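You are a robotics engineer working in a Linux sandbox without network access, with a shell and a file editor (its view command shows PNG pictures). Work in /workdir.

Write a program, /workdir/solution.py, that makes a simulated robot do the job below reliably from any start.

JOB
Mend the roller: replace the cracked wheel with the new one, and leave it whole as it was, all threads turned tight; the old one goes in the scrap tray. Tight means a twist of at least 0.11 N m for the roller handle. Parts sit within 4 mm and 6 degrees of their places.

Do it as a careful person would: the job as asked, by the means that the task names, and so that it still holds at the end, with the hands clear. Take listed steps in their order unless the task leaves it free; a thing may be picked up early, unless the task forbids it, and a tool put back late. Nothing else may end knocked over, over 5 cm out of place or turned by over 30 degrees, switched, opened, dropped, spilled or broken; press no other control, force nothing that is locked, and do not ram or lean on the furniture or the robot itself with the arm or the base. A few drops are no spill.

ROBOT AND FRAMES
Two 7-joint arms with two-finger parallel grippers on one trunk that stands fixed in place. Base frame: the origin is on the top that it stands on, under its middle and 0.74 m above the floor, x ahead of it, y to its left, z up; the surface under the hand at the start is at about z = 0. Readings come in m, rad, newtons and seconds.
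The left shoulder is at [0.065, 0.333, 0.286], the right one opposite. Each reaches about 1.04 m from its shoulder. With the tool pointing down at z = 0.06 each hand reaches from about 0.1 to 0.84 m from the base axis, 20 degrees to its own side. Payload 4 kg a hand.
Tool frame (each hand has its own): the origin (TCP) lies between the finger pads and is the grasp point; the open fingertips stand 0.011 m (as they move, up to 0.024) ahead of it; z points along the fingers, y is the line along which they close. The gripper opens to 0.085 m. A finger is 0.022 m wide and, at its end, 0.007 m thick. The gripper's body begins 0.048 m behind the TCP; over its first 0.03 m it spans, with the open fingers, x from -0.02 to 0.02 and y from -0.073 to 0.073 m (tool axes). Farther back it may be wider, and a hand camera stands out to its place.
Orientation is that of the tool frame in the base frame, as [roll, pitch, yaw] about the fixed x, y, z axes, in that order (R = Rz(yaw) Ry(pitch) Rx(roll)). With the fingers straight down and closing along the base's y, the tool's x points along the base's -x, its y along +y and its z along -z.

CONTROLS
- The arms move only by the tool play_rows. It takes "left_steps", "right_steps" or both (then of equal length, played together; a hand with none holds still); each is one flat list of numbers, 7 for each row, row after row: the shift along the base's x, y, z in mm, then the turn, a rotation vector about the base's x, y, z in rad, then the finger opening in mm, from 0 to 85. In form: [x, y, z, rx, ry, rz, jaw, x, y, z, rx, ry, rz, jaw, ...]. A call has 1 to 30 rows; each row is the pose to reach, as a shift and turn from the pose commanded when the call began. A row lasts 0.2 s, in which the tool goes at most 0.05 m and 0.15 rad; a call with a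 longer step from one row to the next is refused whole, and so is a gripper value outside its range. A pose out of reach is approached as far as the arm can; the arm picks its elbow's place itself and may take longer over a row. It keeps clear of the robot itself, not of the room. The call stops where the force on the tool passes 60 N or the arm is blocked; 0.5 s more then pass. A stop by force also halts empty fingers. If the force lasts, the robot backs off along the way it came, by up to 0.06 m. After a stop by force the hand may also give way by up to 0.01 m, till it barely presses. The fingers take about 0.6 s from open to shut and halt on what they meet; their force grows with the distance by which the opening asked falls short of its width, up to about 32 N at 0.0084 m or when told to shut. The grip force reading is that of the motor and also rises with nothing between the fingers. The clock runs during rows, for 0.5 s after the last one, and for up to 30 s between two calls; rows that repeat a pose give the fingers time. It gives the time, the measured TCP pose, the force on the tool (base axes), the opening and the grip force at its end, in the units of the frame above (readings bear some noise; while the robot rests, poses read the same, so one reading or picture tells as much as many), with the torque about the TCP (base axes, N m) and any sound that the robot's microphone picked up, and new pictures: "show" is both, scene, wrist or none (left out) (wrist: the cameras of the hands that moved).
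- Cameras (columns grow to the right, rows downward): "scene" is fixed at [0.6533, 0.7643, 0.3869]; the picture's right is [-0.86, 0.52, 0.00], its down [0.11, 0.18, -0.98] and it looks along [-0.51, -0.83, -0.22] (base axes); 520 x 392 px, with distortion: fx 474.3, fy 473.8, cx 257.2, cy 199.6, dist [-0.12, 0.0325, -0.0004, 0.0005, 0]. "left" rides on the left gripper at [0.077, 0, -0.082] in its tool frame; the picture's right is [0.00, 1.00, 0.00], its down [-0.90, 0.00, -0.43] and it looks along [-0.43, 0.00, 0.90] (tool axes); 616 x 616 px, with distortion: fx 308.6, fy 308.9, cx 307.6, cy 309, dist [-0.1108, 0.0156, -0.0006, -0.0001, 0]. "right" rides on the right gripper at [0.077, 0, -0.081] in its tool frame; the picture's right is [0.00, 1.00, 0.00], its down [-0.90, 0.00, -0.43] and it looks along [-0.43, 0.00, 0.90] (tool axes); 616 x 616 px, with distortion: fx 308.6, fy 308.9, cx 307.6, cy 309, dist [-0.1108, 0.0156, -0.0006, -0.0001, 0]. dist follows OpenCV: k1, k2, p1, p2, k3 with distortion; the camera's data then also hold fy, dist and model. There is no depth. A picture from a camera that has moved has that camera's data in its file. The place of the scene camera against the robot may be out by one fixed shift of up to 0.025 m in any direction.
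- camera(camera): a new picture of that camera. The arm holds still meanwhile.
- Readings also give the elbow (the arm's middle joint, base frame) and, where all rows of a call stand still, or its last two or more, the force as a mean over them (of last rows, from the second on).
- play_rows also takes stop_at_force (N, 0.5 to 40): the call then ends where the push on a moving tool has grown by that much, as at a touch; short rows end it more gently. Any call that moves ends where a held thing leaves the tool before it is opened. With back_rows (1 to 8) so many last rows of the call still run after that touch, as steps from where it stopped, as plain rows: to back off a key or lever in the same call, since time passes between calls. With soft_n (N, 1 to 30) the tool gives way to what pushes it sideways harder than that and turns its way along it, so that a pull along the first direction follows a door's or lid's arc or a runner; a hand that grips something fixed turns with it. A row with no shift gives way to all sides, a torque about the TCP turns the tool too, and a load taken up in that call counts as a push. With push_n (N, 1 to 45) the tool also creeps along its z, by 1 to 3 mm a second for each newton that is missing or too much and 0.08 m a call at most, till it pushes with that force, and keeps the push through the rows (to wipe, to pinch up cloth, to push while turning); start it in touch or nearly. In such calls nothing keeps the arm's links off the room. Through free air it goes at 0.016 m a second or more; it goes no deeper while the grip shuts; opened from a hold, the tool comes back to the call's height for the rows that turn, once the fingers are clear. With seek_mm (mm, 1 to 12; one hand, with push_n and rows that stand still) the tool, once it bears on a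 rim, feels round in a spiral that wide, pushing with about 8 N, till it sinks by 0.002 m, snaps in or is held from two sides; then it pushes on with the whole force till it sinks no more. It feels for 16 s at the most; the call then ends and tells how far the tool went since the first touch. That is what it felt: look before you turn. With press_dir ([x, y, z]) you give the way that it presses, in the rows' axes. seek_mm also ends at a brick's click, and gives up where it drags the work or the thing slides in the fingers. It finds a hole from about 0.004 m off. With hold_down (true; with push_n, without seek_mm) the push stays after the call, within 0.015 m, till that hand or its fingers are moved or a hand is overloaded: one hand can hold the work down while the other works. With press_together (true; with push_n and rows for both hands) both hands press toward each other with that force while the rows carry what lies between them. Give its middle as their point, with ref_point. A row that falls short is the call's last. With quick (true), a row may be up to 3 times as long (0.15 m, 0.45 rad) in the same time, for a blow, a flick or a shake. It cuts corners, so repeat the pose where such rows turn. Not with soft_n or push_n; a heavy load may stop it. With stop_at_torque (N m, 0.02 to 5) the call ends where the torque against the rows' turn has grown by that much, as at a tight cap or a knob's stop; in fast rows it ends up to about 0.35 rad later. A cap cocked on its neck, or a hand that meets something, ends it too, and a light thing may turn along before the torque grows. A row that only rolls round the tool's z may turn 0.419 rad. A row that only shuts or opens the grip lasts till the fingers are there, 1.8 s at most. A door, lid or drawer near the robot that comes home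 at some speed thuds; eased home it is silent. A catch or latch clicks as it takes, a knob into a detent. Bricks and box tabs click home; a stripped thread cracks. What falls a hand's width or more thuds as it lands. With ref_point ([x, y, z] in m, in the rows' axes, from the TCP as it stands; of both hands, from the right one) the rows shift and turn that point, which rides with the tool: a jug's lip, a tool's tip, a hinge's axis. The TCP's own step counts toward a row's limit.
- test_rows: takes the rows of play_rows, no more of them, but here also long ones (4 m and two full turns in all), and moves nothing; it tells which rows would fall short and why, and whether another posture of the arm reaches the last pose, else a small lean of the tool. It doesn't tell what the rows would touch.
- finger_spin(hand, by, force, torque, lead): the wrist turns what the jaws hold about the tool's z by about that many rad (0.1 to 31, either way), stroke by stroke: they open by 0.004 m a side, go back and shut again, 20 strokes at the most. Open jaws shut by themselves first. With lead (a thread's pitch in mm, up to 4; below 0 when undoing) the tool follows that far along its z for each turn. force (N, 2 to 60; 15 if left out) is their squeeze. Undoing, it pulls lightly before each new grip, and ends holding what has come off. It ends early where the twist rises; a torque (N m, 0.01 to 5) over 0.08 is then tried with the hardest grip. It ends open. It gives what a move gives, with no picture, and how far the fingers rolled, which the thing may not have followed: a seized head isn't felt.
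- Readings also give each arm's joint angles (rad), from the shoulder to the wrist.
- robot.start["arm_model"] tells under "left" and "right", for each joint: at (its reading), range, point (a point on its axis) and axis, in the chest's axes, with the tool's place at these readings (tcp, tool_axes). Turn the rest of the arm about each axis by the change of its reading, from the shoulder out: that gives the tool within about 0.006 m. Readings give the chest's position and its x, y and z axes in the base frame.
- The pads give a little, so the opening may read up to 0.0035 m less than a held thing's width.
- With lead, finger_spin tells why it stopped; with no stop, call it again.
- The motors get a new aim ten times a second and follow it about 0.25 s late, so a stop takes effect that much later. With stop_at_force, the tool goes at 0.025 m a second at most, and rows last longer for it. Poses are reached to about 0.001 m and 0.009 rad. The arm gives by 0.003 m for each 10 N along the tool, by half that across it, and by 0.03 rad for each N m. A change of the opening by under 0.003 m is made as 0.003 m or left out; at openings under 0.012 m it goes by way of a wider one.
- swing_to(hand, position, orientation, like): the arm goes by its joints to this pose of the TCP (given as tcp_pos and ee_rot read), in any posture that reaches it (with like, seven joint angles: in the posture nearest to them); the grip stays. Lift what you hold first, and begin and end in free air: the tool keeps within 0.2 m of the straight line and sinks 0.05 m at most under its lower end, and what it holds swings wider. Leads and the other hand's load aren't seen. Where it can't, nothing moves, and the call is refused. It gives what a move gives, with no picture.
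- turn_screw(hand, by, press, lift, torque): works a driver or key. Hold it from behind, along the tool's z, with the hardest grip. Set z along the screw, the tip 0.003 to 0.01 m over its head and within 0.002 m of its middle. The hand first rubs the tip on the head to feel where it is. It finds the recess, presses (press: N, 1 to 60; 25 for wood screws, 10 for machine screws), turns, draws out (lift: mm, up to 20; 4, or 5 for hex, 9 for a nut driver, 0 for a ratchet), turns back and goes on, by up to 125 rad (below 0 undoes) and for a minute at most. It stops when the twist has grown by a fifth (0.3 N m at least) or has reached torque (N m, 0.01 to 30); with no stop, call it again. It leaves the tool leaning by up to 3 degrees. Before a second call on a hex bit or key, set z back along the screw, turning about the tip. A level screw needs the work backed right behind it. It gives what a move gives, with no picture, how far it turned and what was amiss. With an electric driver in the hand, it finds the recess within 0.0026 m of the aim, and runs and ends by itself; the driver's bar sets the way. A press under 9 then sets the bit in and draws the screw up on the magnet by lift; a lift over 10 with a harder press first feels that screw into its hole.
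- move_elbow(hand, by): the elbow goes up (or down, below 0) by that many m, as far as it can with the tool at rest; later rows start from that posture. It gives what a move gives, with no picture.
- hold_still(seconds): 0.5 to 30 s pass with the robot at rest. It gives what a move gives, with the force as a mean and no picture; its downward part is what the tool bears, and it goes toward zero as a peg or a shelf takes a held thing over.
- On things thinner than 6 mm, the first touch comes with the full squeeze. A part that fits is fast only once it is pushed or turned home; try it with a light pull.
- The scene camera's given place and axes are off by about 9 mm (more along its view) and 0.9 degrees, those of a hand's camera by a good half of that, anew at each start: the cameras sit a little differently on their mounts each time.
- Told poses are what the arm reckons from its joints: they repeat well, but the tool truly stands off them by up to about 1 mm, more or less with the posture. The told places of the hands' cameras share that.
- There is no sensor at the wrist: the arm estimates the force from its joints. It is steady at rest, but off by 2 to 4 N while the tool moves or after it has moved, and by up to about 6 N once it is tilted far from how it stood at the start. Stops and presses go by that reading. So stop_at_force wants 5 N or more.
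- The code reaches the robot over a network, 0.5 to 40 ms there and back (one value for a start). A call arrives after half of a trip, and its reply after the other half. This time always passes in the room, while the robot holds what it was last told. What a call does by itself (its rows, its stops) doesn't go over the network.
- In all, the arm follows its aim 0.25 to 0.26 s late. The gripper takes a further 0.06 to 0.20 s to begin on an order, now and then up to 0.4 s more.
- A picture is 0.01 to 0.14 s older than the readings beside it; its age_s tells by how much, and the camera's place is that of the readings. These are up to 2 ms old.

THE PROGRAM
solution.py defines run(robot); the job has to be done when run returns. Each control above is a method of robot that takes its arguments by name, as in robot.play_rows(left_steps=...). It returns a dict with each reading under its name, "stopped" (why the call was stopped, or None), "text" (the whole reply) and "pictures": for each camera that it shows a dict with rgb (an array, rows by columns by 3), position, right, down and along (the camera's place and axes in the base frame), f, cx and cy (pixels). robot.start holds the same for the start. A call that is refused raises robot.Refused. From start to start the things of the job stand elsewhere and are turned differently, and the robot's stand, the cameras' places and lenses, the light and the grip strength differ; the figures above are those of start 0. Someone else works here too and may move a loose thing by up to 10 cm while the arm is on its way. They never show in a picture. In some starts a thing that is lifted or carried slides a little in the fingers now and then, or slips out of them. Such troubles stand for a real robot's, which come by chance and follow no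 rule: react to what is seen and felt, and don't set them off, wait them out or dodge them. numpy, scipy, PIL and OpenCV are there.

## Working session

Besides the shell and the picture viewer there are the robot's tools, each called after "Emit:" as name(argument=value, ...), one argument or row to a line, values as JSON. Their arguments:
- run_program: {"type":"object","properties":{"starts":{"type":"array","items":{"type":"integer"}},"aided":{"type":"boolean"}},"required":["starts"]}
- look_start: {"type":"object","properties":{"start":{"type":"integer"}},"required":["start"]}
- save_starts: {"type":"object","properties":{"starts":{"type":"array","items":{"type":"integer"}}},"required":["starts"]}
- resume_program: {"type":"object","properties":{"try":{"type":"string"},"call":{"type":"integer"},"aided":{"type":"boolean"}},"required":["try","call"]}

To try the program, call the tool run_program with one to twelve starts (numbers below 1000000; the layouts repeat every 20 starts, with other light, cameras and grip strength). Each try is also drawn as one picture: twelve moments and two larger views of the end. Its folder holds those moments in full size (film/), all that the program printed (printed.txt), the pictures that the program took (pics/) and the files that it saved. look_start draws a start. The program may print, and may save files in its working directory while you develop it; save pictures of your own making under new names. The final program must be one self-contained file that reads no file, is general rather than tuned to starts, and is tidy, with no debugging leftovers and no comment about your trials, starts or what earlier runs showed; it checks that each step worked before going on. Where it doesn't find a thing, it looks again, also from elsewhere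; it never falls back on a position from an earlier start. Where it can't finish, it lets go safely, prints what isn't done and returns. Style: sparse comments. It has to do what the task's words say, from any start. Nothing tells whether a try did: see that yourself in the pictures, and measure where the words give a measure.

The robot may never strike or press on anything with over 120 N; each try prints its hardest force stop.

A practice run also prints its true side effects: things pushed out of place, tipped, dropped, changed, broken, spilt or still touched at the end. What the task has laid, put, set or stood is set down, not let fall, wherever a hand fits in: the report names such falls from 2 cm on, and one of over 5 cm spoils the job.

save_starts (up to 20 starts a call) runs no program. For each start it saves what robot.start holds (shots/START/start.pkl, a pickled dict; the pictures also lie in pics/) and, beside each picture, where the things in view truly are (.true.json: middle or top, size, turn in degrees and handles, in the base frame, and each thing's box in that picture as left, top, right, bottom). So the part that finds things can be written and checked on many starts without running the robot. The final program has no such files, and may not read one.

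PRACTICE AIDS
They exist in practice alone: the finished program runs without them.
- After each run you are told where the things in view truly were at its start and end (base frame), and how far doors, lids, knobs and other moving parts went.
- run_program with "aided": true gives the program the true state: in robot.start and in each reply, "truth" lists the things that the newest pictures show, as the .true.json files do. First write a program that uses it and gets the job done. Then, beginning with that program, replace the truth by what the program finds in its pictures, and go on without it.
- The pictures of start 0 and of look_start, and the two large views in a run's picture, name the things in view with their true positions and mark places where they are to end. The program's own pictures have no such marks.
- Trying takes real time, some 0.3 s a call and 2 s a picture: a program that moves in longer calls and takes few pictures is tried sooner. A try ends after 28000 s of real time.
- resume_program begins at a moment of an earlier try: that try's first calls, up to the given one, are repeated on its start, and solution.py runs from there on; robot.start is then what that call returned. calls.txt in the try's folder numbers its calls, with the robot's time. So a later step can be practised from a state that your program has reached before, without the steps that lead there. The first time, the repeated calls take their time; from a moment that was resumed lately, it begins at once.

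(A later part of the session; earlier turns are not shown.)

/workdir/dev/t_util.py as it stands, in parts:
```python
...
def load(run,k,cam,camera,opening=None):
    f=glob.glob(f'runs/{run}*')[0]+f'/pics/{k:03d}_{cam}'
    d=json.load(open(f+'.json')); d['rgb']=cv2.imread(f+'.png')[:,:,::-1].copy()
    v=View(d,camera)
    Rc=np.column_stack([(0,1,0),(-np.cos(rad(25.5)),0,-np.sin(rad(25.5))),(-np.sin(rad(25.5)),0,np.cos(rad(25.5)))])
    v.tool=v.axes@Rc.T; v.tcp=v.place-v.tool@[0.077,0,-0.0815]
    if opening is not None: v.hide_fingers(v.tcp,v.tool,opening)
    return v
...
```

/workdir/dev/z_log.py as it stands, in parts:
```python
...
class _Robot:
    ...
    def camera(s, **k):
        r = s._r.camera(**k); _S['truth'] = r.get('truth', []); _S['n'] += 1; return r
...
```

```bash
cd /workdir; grep -n "finger_spin" runs/*/calls.txt | cut -c1-260; grep -h "rolled" runs/00[3-7]*/printed.txt | cut -c1-250; ls runs/008_start17 runs/008_start17/film
```

```text
runs/002_start3/calls.txt:12:12 61.6 s finger_spin
runs/002_start3/calls.txt:14:14 102.8 s finger_spin
runs/003_start3/calls.txt:12:12 61.6 s finger_spin
runs/003_start3/calls.txt:14:14 102.8 s finger_spin
runs/003_start3/calls.txt:17:17 175.1 s finger_spin
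runs/003_start3/calls.txt:20:20 184.7 s finger_spin
runs/004_start3/calls.txt:12:12 61.6 s finger_spin
runs/004_start3/calls.txt:14:14 102.8 s finger_spin
runs/004_start3/calls.txt:17:17 175.1 s finger_spin
runs/004_start3/calls.txt:20:20 184.7 s finger_spin
runs/005_start3/calls.txt:12:12 61.6 s finger_spin
runs/005_start3/calls.txt:14:14 102.8 s finger_spin
runs/005_start3/calls.txt:17:17 175.1 s finger_spin
runs/005_start3/calls.txt:20:20 184.7 s finger_spin
runs/005_start3/calls.txt:80:80 306.6 s finger_spin
runs/005_start3/calls.txt:83:83 381.1 s finger_spin
runs/005_start3/calls.txt:86:86 403.5 s finger_spin
runs/006_start0/calls.txt:34:34 56.4 s finger_spin
runs/006_start0/calls.txt:37:37 69.3 s finger_spin
runs/006_start0/calls.txt:40:40 82.1 s finger_spin
runs/006_start0/calls.txt:43:43 95.0 s finger_spin
runs/006_start0/calls.txt:46:46 106.5 s finger_spin
runs/007_start3/calls.txt:45:45 120.3 s finger_spin
runs/007_start3/calls.txt:60:60 192.0 s finger_spin
runs/008_start17/calls.txt:47:47 64.7 s finger_spin
    ['fingers rolled: -12.601', 'strokes: 6'] None
    ['fingers rolled: -2.094', 'strokes: 2', 'stopped: it has come off its thread and is still held'] it has come off its thread and is still held
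    ['fingers rolled: 12.601', 'strokes: 5'] None
    ['fingers rolled: 12.217', 'strokes: 5'] None
    ['fingers rolled: 0.209', 'strokes: 2', 'stopped: the twist at the wrist rose to the torque asked for'] the twist at the wrist rose to the torque asked for
    ['fingers rolled: 0.733', 'strokes: 2', 'stopped: the twist at the wrist rose to the torque asked for'] the twist at the wrist rose to the torque asked for
    ['fingers rolled: 0.052', 'strokes: 2', 'stopped: the twist at the wrist rose to the torque asked for'] the twist at the wrist rose to the torque asked for
    ['fingers rolled: 0.14', 'strokes: 2', 'stopped: the twist at the wrist rose to the torque asked for'] the twist at the wrist rose to the torque asked for
    ['fingers rolled: 0.209', 'strokes: 2', 'stopped: the twist at the wrist rose to the torque asked for'] the twist at the wrist rose to the torque asked for
    ['fingers rolled: 3.002', 'strokes: 2'] None
 120.3   ! l  ['fingers rolled: -12.601'] [197.5, -49.0, 252.9] [-0.5, -0.0, 55.2] o=38.9 f [1.0, -0.1, -0.6]
 192.0   ! l it has come off its thread and is still held ['fingers rolled: -12.601'] [197.1, -50.4, 260.8] [-0.1, -0.8, 55.3] o=25.7 f [0.4, 1.5, -1.2]
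runs/008_start17:
calls.txt
dump.pkl
film
film.png
fits.png
pics
printed.txt
room.png
solution.py

runs/008_start17/film:
00_0s.png
01_14s.png
02_20s.png
03_33s.png
04_48s.png
05_54s.png
06_72s.png
07_79s.png
08_89s.png
09_100s.png
10_105s.png
11_119s.png
```

```bash
cd /workdir; for s in 0 6 15; do echo == $s; cut -c1-330 runs/008_start$s/printed.txt | head -24; done
```

```text
== 0
   0.0 MEASURE_ROLLER []
   3.5   reach l 114 c=0.87 [478.5, 406.0, 419.6] [-0.2, 0.1, -127.7] q=[0.4, 0.4, 1.0, 1.2, -0.3, 1.7, 2.7]
   6.5   reach r 168 c=0.82 [226.7, 2.1, 361.4] [-0.1, 15.0, 120.2] q=[0.8, 0.1, -0.1, 1.7, -0.2, 1.3, 1.2]
   7.2   roller False right [200.0, 48.0, 229.0] [0.0, 0.0, 0.0, 0.0, 0.0, 0.0] 
  10.3   reach l 168 c=0.12 [273.3, 170.0, 400.6] [0.1, 14.7, -89.9] q=[1.0, -0.3, 0.5, 1.8, -0.1, 1.4, 1.0]
  18.2   reach r 168 c=0.57 [259.9, -404.3, 400.6] [-0.4, 15.1, -29.8] q=[-0.0, -0.4, 0.1, 1.9, 0.2, 1.4, -0.4]
  23.3   reach l 192 c=0.13 [318.7, 359.7, 401.0] [-0.1, 15.2, -29.6] q=[0.6, -0.4, 0.6, 1.8, 0.1, 1.4, 0.5]
  27.0   reach r 192 c=0.04 [317.5, -307.2, 400.8] [-0.2, 15.1, -29.9] q=[-0.0, -0.3, -0.2, 1.8, 0.1, 1.4, -0.7]
  32.7   reach l 168 c=0.44 [261.5, 403.9, 401.3] [0.3, 15.0, 29.8] q=[0.1, -0.4, 0.2, 1.9, 0.2, 1.4, -0.5]
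  38.6   reach r 168 c=0.12 [226.0, -145.4, 400.9] [-0.1, 14.7, 29.8] q=[0.4, -0.4, -0.3, 1.8, -0.1, 1.4, -0.2]
Stopped: the roller was not found. Not done: find the roller and the parts.
  39.3 WITHDRAW []
END sim 39 cpu 10 pics 7
== 6
   0.0 MEASURE_ROLLER []
   4.0   reach l 114 c=0.78 [362.7, 444.6, 420.7] [-0.1, 0.2, -117.5] q=[-0.0, 0.0, 0.3, 1.5, -0.0, 1.7, 2.4]
   8.6   reach r 192 c=0.87 [479.6, -102.2, 361.3] [-0.1, 14.8, 60.0] q=[-0.2, 0.3, -0.8, 1.4, 0.1, 1.3, 0.4]
   9.3   roller False right [506.0, -56.0, 229.0] [0.0, 0.0, 0.0, 0.0, 0.0, 0.0] 
  12.6   reach l 168 c=0.11 [271.2, 172.3, 400.4] [0.1, 14.7, -89.9] q=[0.2, -0.2, -0.1, 1.8, -0.3, 1.5, 1.3]
  13.3 MEASURE_ROLLER []
  17.1   reach r 168 c=1.06 [719.6, -116.7, 350.0] [0.2, 30.3, 29.9] q=[-0.0, 0.6, -0.5, 1.1, 0.3, 1.0, 0.1]
  17.8   roller False right [818.0, -78.0, 229.0] [0.0, 0.0, 0.0, 0.0, 0.0, 0.0] 
  22.3   reach r 168 c=0.44 [252.1, -404.2, 400.5] [0.1, 14.9, -30.2] q=[-0.4, -0.5, -0.1, 1.9, 0.0, 1.4, -0.2]
  27.1   reach l 192 c=0.13 [316.3, 361.6, 400.4] [-0.0, 14.8, -30.0] q=[-0.1, -0.3, 0.1, 1.8, -0.1, 1.4, 0.8]
  30.8   reach r 192 c=0.04 [310.9, -307.6, 400.8] [-0.2, 14.9, -29.8] q=[-0.4, -0.3, -0.5, 1.8, -0.0, 1.4, -0.5]
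  36.0   reach l 168 c=0.44 [259.2, 405.4, 401.2] [-0.1, 15.1, 30.2] q=[-0.5, -0.4, -0.1, 1.9, -0.0, 1.4, -0.1]
  42.3   reach r 168 c=0.12 [219.4, -145.2, 401.1] [-0.1, 15.2, 30.0] q=[-0.0, -0.4, -0.5, 1.8, -0.2, 1.4, 0.0]
Stopped: the roller was not found. Not done: find the roller and the parts.
  43.0 WITHDRAW []
END sim 43 cpu 9 pics 8
== 15
   0.0 MEASURE_ROLLER []
   4.5   reach l 114 c=1.11 [129.2, 748.0, 420.1] [0.0, -0.0, 217.8] q=[-1.1, 0.3, 0.4, 1.2, -0.1, 1.7, -2.3]
   4.5   reach r 168 NONE
   4.5   roller False right [200.0, 306.0, 229.0] [0.0, 0.0, 0.0, 0.0, 0.0, 0.0] 
   4.5   not allowed [219.9, 145.8, 400.9] [0.0, 15.0, -30.0] left hand would fall short: row 7, 8, 9, 10 (row 7: joint 6, 7 at its end (1 is at the shoulder); short by 0.032 m and 2.339 rad; another posture of the arm reaches the last pose)
   4.5   not allowed [212.8, 119.2, 400.9] [0.0, 15.0, 0.0] left hand would fall short: row 6, 7, 8 (row 6: joint 6, 7 at its end (1 is at the shoulder); short by 0.053 m and 2.793 rad; another posture of the arm reaches the last pose)
   4.5   not allowed [239.3, 165.2, 400.9] [0.0, 15.0, -60.0] left hand would fall short: row 7, 8, 9, 10 (row 7: joint 6, 7 at its end (1 is at the shoulder); short by 0.026 m and 1.937 rad; another posture of the arm reaches the last pose)
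   4.5   not allowed [188.9, 119.2, 418.0] [0.0, 0.0, -0.0] left hand would fall short: row 6, 7, 8 (row 6: joint 6, 7 at its end (1 is at the shoulder); short by 0.053 m and 2.775 rad; another posture of the arm reaches the last pose)
   4.5   not allowed [199.2, 157.7, 418.0] [0.0, 0.0, -30.0] left hand would fall short: row 7, 8, 9, 10 (row 7: joint 6, 7 at its end (1 is at the shoulder); short by 0.03 m and 2.217 rad; another posture of the arm reaches the last pose)
   4.5   not allowed [199.2, 80.7, 418.0] [0.0, 0.0, 30.0] left hand would fall short: row 7 (row 7: joint 6, 7 at its end (1 is at the shoulder); short by 0.068 m and 3.438 rad; another posture of the arm reaches the last pose)
   4.5   not allowed [219.9, 92.6, 400.9] [0.0, 15.0, 30.0] left hand would fall short: row 7 (row 7: joint 6, 7 at its end (1 is at the shoulder); short by 0.066 m and 3.403 rad; another posture of the arm reaches the last pose)
   4.5   not allowed [227.4, 185.9, 418.0] [0.0, 0.0, -60.0] left hand would fall short: row 7, 8, 9, 10 (row 7: joint 6, 7 at its end (1 is at the shoulder); short by 0.023 m and 1.78 rad; another posture of the arm reaches the last pose)
   4.5   not allowed [265.9, 172.3, 400.9] [0.0, 15.0, -90.0] left hand would fall short: row 6, 7, 8, 9, 10 (row 6: joint 6, 7 at its end (1 is at the shoulder); short by 0.025 m and 1.798 rad; another posture of the arm reaches the last pose)
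   4.5   not allowed [265.9, 196.2, 418.0] [0.0, 0.0, -90.0] left hand would fall short: row 6, 7, 8, 9, 10 (row 6: joint 6, 7 at its end (1 is at the shoulder); short by 0.023 m and 1.728 rad; another posture of the arm reaches the last pose)
  11.7   reach l 168 c=0.66 [227.2, 51.7, 418.0] [0.1, -0.1, 60.3] q=[-0.9, -0.3, -1.6, 1.4, -0.3, 1.7, -1.7]
  12.4   reach r 168 NONE
  17.4   reach l 192 c=0.09 [311.3, 308.2, 400.9] [0.1, 14.8, 30.0] q=[-0.4, -0.3, -0.4, 1.8, 0.0, 1.4, -0.6]
  18.1   reach r 192 NONE
  23.5   reach l 168 c=0.36 [252.8, 405.1, 400.3] [0.1, 15.1, 29.9] q=[-0.3, -0.5, -0.0, 1.9, 0.0, 1.4, -0.2]
  24.2   reach r 168 NONE
Stopped: the roller was not found. Not done: find the roller and the parts.
  24.2 WITHDRAW []
END sim 24 cpu 10 pics 3
```

View /workdir/runs/008_start17/film.png

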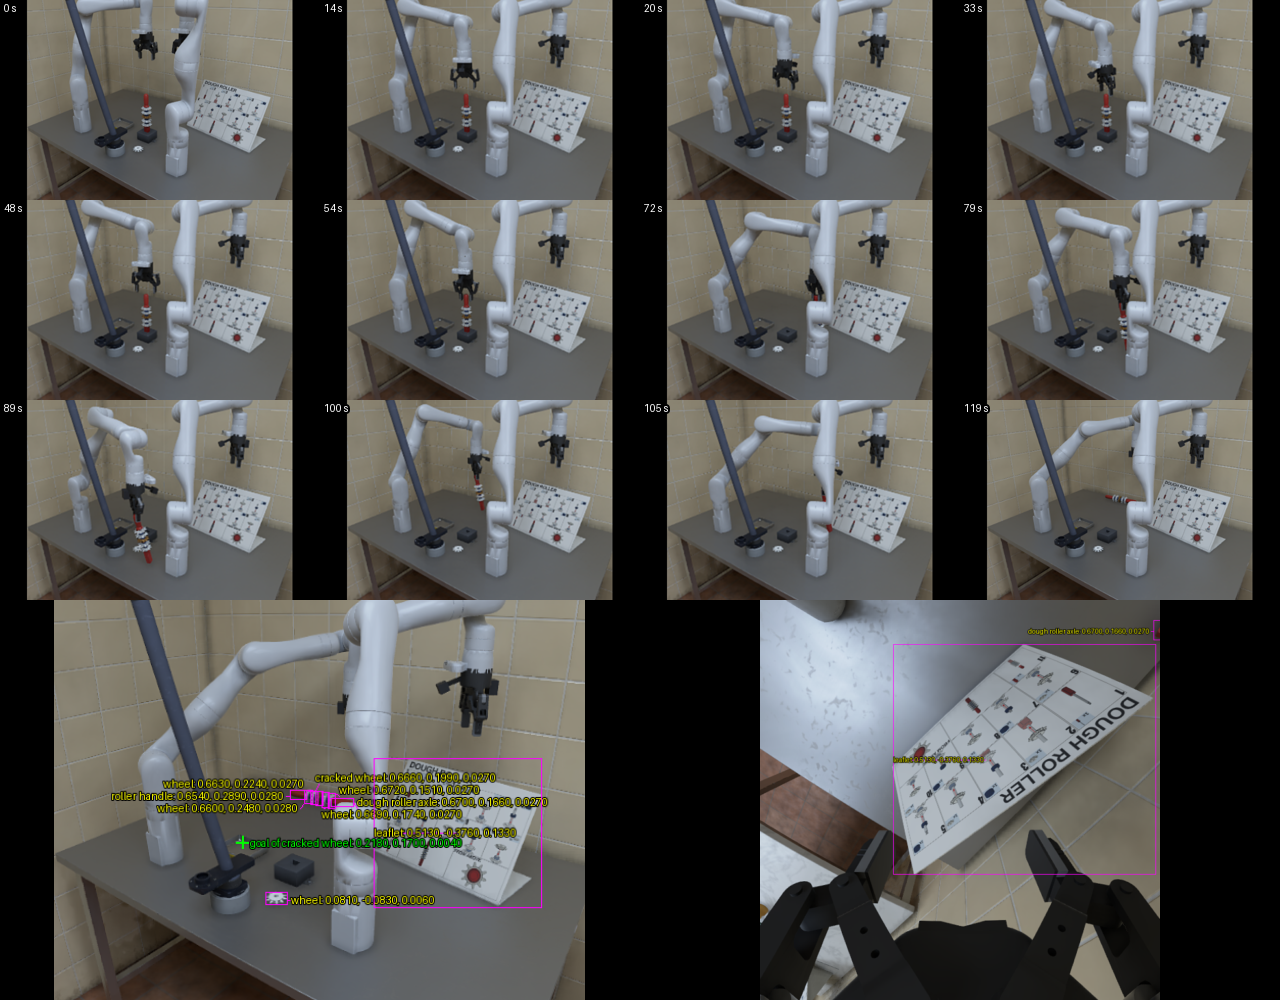

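```bash
cd /workdir; cut -c1-200 runs/007_start3/printed.txt | sed -n 1,40p; diff <(sed -n '/def spin/,/def check_grip/p' runs/007_start3/solution.py) <(sed -n '/def spin/,/def check_grip/p' dev/c_job.py); grep -n "finger_spin" runs/00[235]_start3/solution.py | cut -c1-200; python3 - <<'E'
import pickle,numpy as np
for s in (15,3):
    d=pickle.load(open(f'shots/{s}/start.pkl','rb'))
    print({k:v for k,v in d.items() if k not in('pictures','arm_model','text','truth')})
E
```

```text
   0.0 MEASURE_ROLLER []
   4.5   reach r 114 c=0.89 [478.8, -404.2, 420.2] [-0.2, -0.1, 127.5] q=[0.5, 0.4, 1.1, 1.2, -0.3, 1.8, 2.7]
   7.5   reach l 168 c=0.82 [226.3, -9.9, 361.2] [0.1, 15.1, -119.8] q=[0.6, 0.1, -0.3, 1.6, -0.2, 1.3, 1.2]
  11.1   reach l 54 c=0.07 [214.0, -45.9, 330.5] [0.3, 29.7, -68.3] q=[0.6, -0.1, -0.5, 2.0, -0.1, 0.7, 0.1]
  15.2   reach l 54 c=0.18 [213.4, -46.0, 304.8] [-0.5, 0.2, -148.2] q=[0.8, 0.3, -0.6, 1.6, 0.2, 1.3, 1.2]
  21.9   reach l 54 c=0.29 [213.9, -46.2, 304.9] [0.0, -0.1, 12.0] q=[1.1, 0.3, -0.1, 1.6, 0.0, 1.3, -1.4]
  25.1   reach l 27 c=0.06 [197.6, -49.4, 270.4] [0.3, -0.0, -28.4] q=[1.0, 0.3, -0.2, 1.7, 0.1, 1.2, -0.8]
  29.2   reach l 27 c=0.12 [196.8, -49.3, 269.6] [-0.1, 25.2, -108.5] q=[0.3, 0.1, -0.7, 2.0, -0.3, 0.8, 1.1]
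  33.8   reach l 27 c=0.59 [197.7, -49.3, 280.1] [-0.0, -0.1, -198.4] q=[0.6, 0.4, -0.9, 1.6, 0.3, 1.3, 1.9]
  34.5   roller True left [197.4, -49.2, 229.8] [5.77, -2.59, 2.44, 0.43, 0.44, 0.4] q=0.87
  34.5   stack yaw 17.8 cracked 0.138 q=0.71
  34.5   tray 9 ([220.0, 170.0], 90)
  34.5 SEARCH ['new wheel', '']
  34.5   fit rest new wheel 1 [236.1, -167.3, 5.9] yaw 8.2 tilt 1.3 q=0.69 | T wheel [240.0, -167.0, 6.0] 8 0
  51.4   reach l 174 c=0.17 [263.4, -121.3, 320.8] [0.1, 15.1, -119.9] q=[0.6, 0.4, -0.6, 1.4, 0.0, 1.2, 0.9]
  52.1   fit rest new wheel 2 [237.0, -167.5, 5.9] yaw 7.8 tilt 0.7 q=0.70 | T wheel [240.0, -167.0, 6.0] 8 0
  52.1 PARK ['handle']
  54.6   reach l 20 c=0.04 [196.9, -49.5, 285.3] [-0.1, -0.2, -125.8] q=[0.8, 0.3, -0.6, 1.6, 0.2, 1.3, 0.8]
  55.3   fit axle handle 1 [197.8, -49.1, 229.6] yaw -0.6 tilt 0.2 q=0.98 | T roller  [198.0, -50.0, 229.0] -18 0
  56.7   reach l 20 c=0.03 [197.6, -48.9, 285.4] [0.0, -0.1, -125.8] q=[0.7, 0.3, -0.6, 1.6, 0.2, 1.3, 0.8]
 120.3   ! l  ['fingers rolled: -12.601'] [197.5, -49.0, 252.9] [-0.5, -0.0, 55.2] o=38.9 f [1.0, -0.1, -0.6]
 122.6   not allowed [197.8, -49.1, 285.6] [0.0, 0.0, -126.0] left hand would fall short: row 7, 8, 9, 10 (row 7: the arm would meet the robot's body; short by 0.0 m and 1.431 rad; another posture of 
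 128.5   reach l 20 c=0.31 [198.0, -48.5, 285.9] [0.1, -0.3, -107.8] q=[0.8, 0.3, -0.6, 1.6, 0.2, 1.3, 0.5]
 129.2   fit axle handle 1 [197.7, -49.1, 232.2] yaw 0.2 tilt 0.1 q=0.96 | T roller  [198.0, -50.0, 232.0] -18 0
 131.1   reach l 20 c=0.06 [197.6, -49.9, 287.5] [0.1, 0.2, -126.0] q=[0.7, 0.3, -0.6, 1.6, 0.2, 1.3, 0.8]
 192.0   ! l it has come off its thread and is still held ['fingers rolled: -12.601'] [197.1, -50.4, 260.8] [-0.1, -0.8, 55.3] o=25.7 f [0.4, 1.5, -1.2]
 192.9   grip 25.7 [197.1, -50.4, 260.7] [-0.1, -0.7, 55.3]
 195.0   in hand handle True [1.2, -0.7, 20.8] axis [-0.5, 0.2] yaw 0.0 q=0.98 | T roller  [197.0, -50.0, 257.0] -16 0 [196.9, -48.6, 257.7]
 195.0 SET_DOWN ['left']
 198.0   reach l 336 c=0.79 [359.6, -99.8, 267.0] [0.0, -0.6, 0.3] q=[0.8, 0.6, -0.2, 1.2, 0.1, 1.4, -1.0]
 204.5   let go [359.3, -98.9, 55.7] [-0.1, -0.4, 0.3]
 206.2 PARK ['wheel']
 209.3   reach l 10 c=0.80 [196.8, -49.2, 246.6] [0.5, 0.1, -54.2] q=[0.9, 0.3, -0.4, 1.7, 0.2, 1.1, -0.4]
 210.1   fit axle wheel 1 [197.0, -48.2, 184.8] yaw -16.5 tilt 0.7 q=0.78 | T wheel [198.0, -50.0, 185.0] -16 0
 211.6   reach l 10 c=0.74 [196.9, -48.1, 246.4] [0.1, -0.0, -52.8] q=[0.9, 0.3, -0.4, 1.7, 0.2, 1.1, -0.5]
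 217.7   grip 54.1 [197.6, -48.5, 195.5] [0.1, -0.0, -52.7]
 220.0 SET_DOWN ['left']
 223.1   reach l 1176 c=0.71 [104.5, -178.9, 249.7] [0.2, -0.7, -59.8] q=[1.2, 0.6, -0.5, 1.3, 0.2, 1.3, -0.6]
 230.0   let go [104.1, -179.5, 20.2] [-0.2, -0.8, -60.3]
 231.7 PARK ['spacer']
4c4
<             return [(cost, way + [way[1] - np.r_[np.zeros(5), np.sign(by) * sweep] for sweep in (0.7, 1.4, 2.1)])
---
>             return [(cost, way + [way[1] - np.r_[np.zeros(5), np.sign(by) * sweep] for sweep in (0.6, 1.2, 1.8, 2.4, 3.1)])
runs/002_start3/solution.py:55:    r = R.take(robot.finger_spin(hand='right', by=-6.3, force=20, lead=-1.5)); print(r['text'])
runs/002_start3/solution.py:57:    r = R.take(robot.finger_spin(hand='right', by=-6.3, force=20, lead=-1.5)); print(r['text'])
runs/003_start3/solution.py:50:        r = R.take(robot.finger_spin(hand='right', by=-12.6, force=20, lead=-1.5)); R.log('spin'); brief(r)
runs/005_start3/solution.py:71:        r = R.take(robot.finger_spin(hand='right', by=12.6, force=20, lead=1.25, torque=0.18)); R.log('spin'); brief(r)
{'stopped': None, 'time': 0.0, 'left_tcp_pos': [0.3115, 0.4456, 0.4455], 'left_ee_rot': [-3.142, 0.004, 3.14], 'left_ft_force': [0.0, 0.0, 0.0], 'left_torque': [0.0, 0.0, 0.0], 'left_opening': 0.0853, 'left_gripper_force': 0.1, 'left_joint angles': [-0.623, -0.079, -0.164, 1.489, -0.016, 1.726, -2.683], 'left_elbow': [0.0291, 0.314, 0.7051], 'right_tcp_pos': [0.4998, -0.3352, 0.3906], 'right_ee_rot': [-3.138, 0.002, 3.14], 'right_ft_force': [0.0, 0.0, 0.0], 'right_torque': [0.0, 0.0, 0.0], 'right_opening': 0.0853, 'right_gripper_force': 0.1, 'right_joint angles': [0.499, 0.347, 0.789, 1.25, -0.243, 1.637, -2.902], 'right_elbow': [0.193, -0.2659, 0.68], 'chest position': [0.0, -0.0, 0.2858], 'chest axes': [[1.0, 0.0, 0.0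], [0.0, 1.0, 0.0], [0.0, 0.0, 1.0]]}
{'stopped': None, 'time': 0.0, 'left_tcp_pos': [0.3678, 0.0787, 0.363], 'left_ee_rot': [-3.14, -0.002, 3.14], 'left_ft_force': [0.0, 0.0, 0.0], 'left_torque': [0.0, 0.0, 0.0], 'left_opening': 0.0851, 'left_gripper_force': 0.1, 'left_joint angles': [0.405, 0.222, -0.356, 1.442, 0.075, 1.492, 2.384], 'left_elbow': [0.1451, 0.3001, 0.6968], 'right_tcp_pos': [0.3015, -0.2253, 0.4335], 'right_ee_rot': [3.141, 0.0, 3.141], 'right_ft_force': [0.0, 0.0, 0.0], 'right_torque': [0.0, 0.0, 0.0], 'right_opening': 0.0851, 'right_gripper_force': 0.0, 'right_joint angles': [1.454, -0.222, 0.798, 1.583, 0.159, 1.712, 2.494], 'right_elbow': [0.0571, -0.4179, 0.6969], 'chest position': [0.0, -0.0001, 0.2856], 'chest axes': [[1.0, 0.0, 0.0], [0.0, 1.0, 0.0], [0.0, 0.0, 1.0]]}
```

```bash
cd /workdir; sed -n 40,50p runs/008_start17/calls.txt; cat > solution.py <<'E'
import numpy as np
def show(r, tag):
    print(tag, r['time'], r.get('stopped'), np.round(np.array(r['left_tcp_pos'])*1000,1), np.round(np.degrees(r['left_ee_rot']),1), r['left_opening'], r['left_ft_force'], r['left_torque'], [l for l in r['text'].split('\n') if 'roll' in l and 'fingers' in l or 'strokes' in l])
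def truth(robot):
    r = robot.camera(camera='left')
    print('   ', [(t['name'][:8], np.round(np.array(t['centre'])*1000,1).tolist(), t['yaw'], t['tilt']) for t in r['truth'] if 'centre' in t and t['centre'][2] > 0.17])
def run(robot):
    show(robot.start, 'start')
    r = robot.finger_spin(hand='left', by=-9.5, force=20, torque=0.5); show(r, 'spin'); truth(robot)
    r = robot.finger_spin(hand='left', by=-19, force=20, torque=0.5); show(r, 'spin'); truth(robot)
    r = robot.play_rows(left_steps=[0,0,0,0,0,0,0]*3); show(r, 'grip'); truth(robot)
    r = robot.play_rows(left_steps=[0,0,4,0,0,0,0, 0,0,8,0,0,0,0]); show(r, 'lift'); truth(robot)
    try:
        r = robot.play_rows(left_steps=[0,0,0,0,0,-0.4,0, 0,0,0,0,0,-0.8,0]); show(r, 'roll')
        r = robot.play_rows(left_steps=[0,0,0.1,0,0,-0.4,0, 0,0,0.2,0,0,-0.8,0]); show(r, 'roll+z')
    except robot.Refused as e: print('refused', e)
E
```

```text
40 48.4 s play_rows
41 48.4 s camera
42 48.5 s test_rows
43 49.8 s play_rows
44 50.9 s play_rows
45 51.6 s play_rows
46 53.5 s play_rows
47 64.7 s finger_spin
48 65.6 s play_rows
49 67.1 s play_rows
50 67.8 s play_rows
```

Emit:
resume_program(
  try="008_start17",
  call=46,
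  aided=true,
)

```text
start 17: the program ran to its end; ended at 154 s after 10 calls; force stops 0; side effects: docker handle is still touched; picture: runs/009_start17/film.png
truly, at the start (base frame, m): wheel middle [0.198, -0.05, 0.09], turned -90.0 degrees; wheel middle [0.198, -0.05, 0.114], turned -90.0 degrees; wheel middle [0.081, -0.083, 0.006], turned 43.0 degrees; spacer middle [0.198, -0.05, 0.149], turned -90.0 degrees; wheel middle [0.198, -0.05, 0.161], turned -90.0 degrees; spacer middle [0.198, -0.05, 0.173], turned -90.0 degrees; wheel middle [0.198, -0.05, 0.185], turned -90.0 degrees; roller handle middle [0.198, -0.05, 0.229], turned -90.0 degrees; cracked wheel middle [0.198, -0.05, 0.138], turned -90.0 degrees; scrap tray top [0.218, 0.17, 0.004], turned -90.0 degrees; dough roller axle middle [0.198, -0.05, 0.107], turned -90.0 degrees; leaflet middle [0.513, -0.376, 0.133], turned -101.0 degrees; scrap tray middle [0.218, 0.17, 0.013], turned -90.0 degrees
truly, at the end (base frame, m): wheel middle [0.198, -0.05, 0.098], turned -92.0 degrees; wheel middle [0.197, -0.05, 0.122], turned -92.0 degrees; wheel middle [0.081, -0.083, 0.006], turned 43.0 degrees; wheel middle [0.197, -0.05, 0.169], turned -92.0 degrees; spacer middle [0.197, -0.05, 0.181], turned -92.0 degrees; wheel middle [0.197, -0.05, 0.193], turned -92.0 degrees; roller handle middle [0.197, -0.049, 0.242], turned 74.0 degrees; cracked wheel middle [0.197, -0.05, 0.146], turned -92.0 degrees; scrap tray top [0.218, 0.17, 0.004], turned -90.0 degrees; dough roller axle middle [0.197, -0.05, 0.115], turned -92.0 degrees; scrap tray middle [0.218, 0.17, 0.013], turned -90.0 degrees; leaflet middle [0.513, -0.376, 0.133], turned -101.0 degrees
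start 53.5 None [198.6 -50.1 250.1] [ 179.9    0.  -162. ] 0.0464 [0.2, -1.2, 1.0] [0.06, -0.05, -0.01] []
spin 89.6 None [198.6 -50.4 252.5] [179.8  -0.3  22.4] 0.0385 [-0.3, -0.1, -0.9] [-0.04, -0.09, -0.07] ['fingers rolled: -9.495', 'strokes: 4']
    [('spacer', [198.0, -50.0, 173.0], -88.0, 0), ('wheel', [198.0, -50.0, 185.0], -88.0, 0), ('roller h', [198.0, -50.0, 231.0], 95.0, 0)]
spin 149.7 None [197.4 -49.2 253.9] [179.8  -0.5  92.7] 0.0385 [-0.2, -0.7, -0.4] [0.01, -0.05, -0.02] ['fingers rolled: -13.788', 'strokes: 5']
    [('spacer', [198.0, -50.0, 173.0], -89.0, 0), ('wheel', [198.0, -50.0, 185.0], -89.0, 0), ('roller h', [198.0, -50.0, 234.0], 165.0, 0)]
grip 151.2 None [197.4 -49.2 253.9] [179.8  -0.5  92.7] 0.026 [0.0, -0.7, -0.1] [0.02, -0.02, -0.02] []
    [('spacer', [198.0, -50.0, 173.0], -89.0, 0), ('wheel', [198.0, -50.0, 185.0], -89.0, 0), ('roller h', [198.0, -50.0, 234.0], 165.0, 0)]
lift 152.2 None [196.5 -49.1 260.8] [179.6  -0.6  92.7] 0.026 [0.2, -1.2, -3.7] [0.23, -0.05, -0.07] []
    [('spacer', [197.0, -50.0, 180.0], -89.0, 0), ('wheel', [197.0, -50.0, 192.0], -89.0, 0), ('roller h', [197.0, -50.0, 241.0], 165.0, 0)]
roll 153.3 None [197.4 -49.  261.1] [179.7  -0.5  47. ] 0.026 [-0.7, -0.4, -4.6] [0.04, -0.05, 0.02] []
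roll+z 154.4 None [197.2 -49.1 261.7] [179.7  -0.8   1.2] 0.026 [0.0, -0.6, -1.9] [0.17, -0.11, 0.03] []
```

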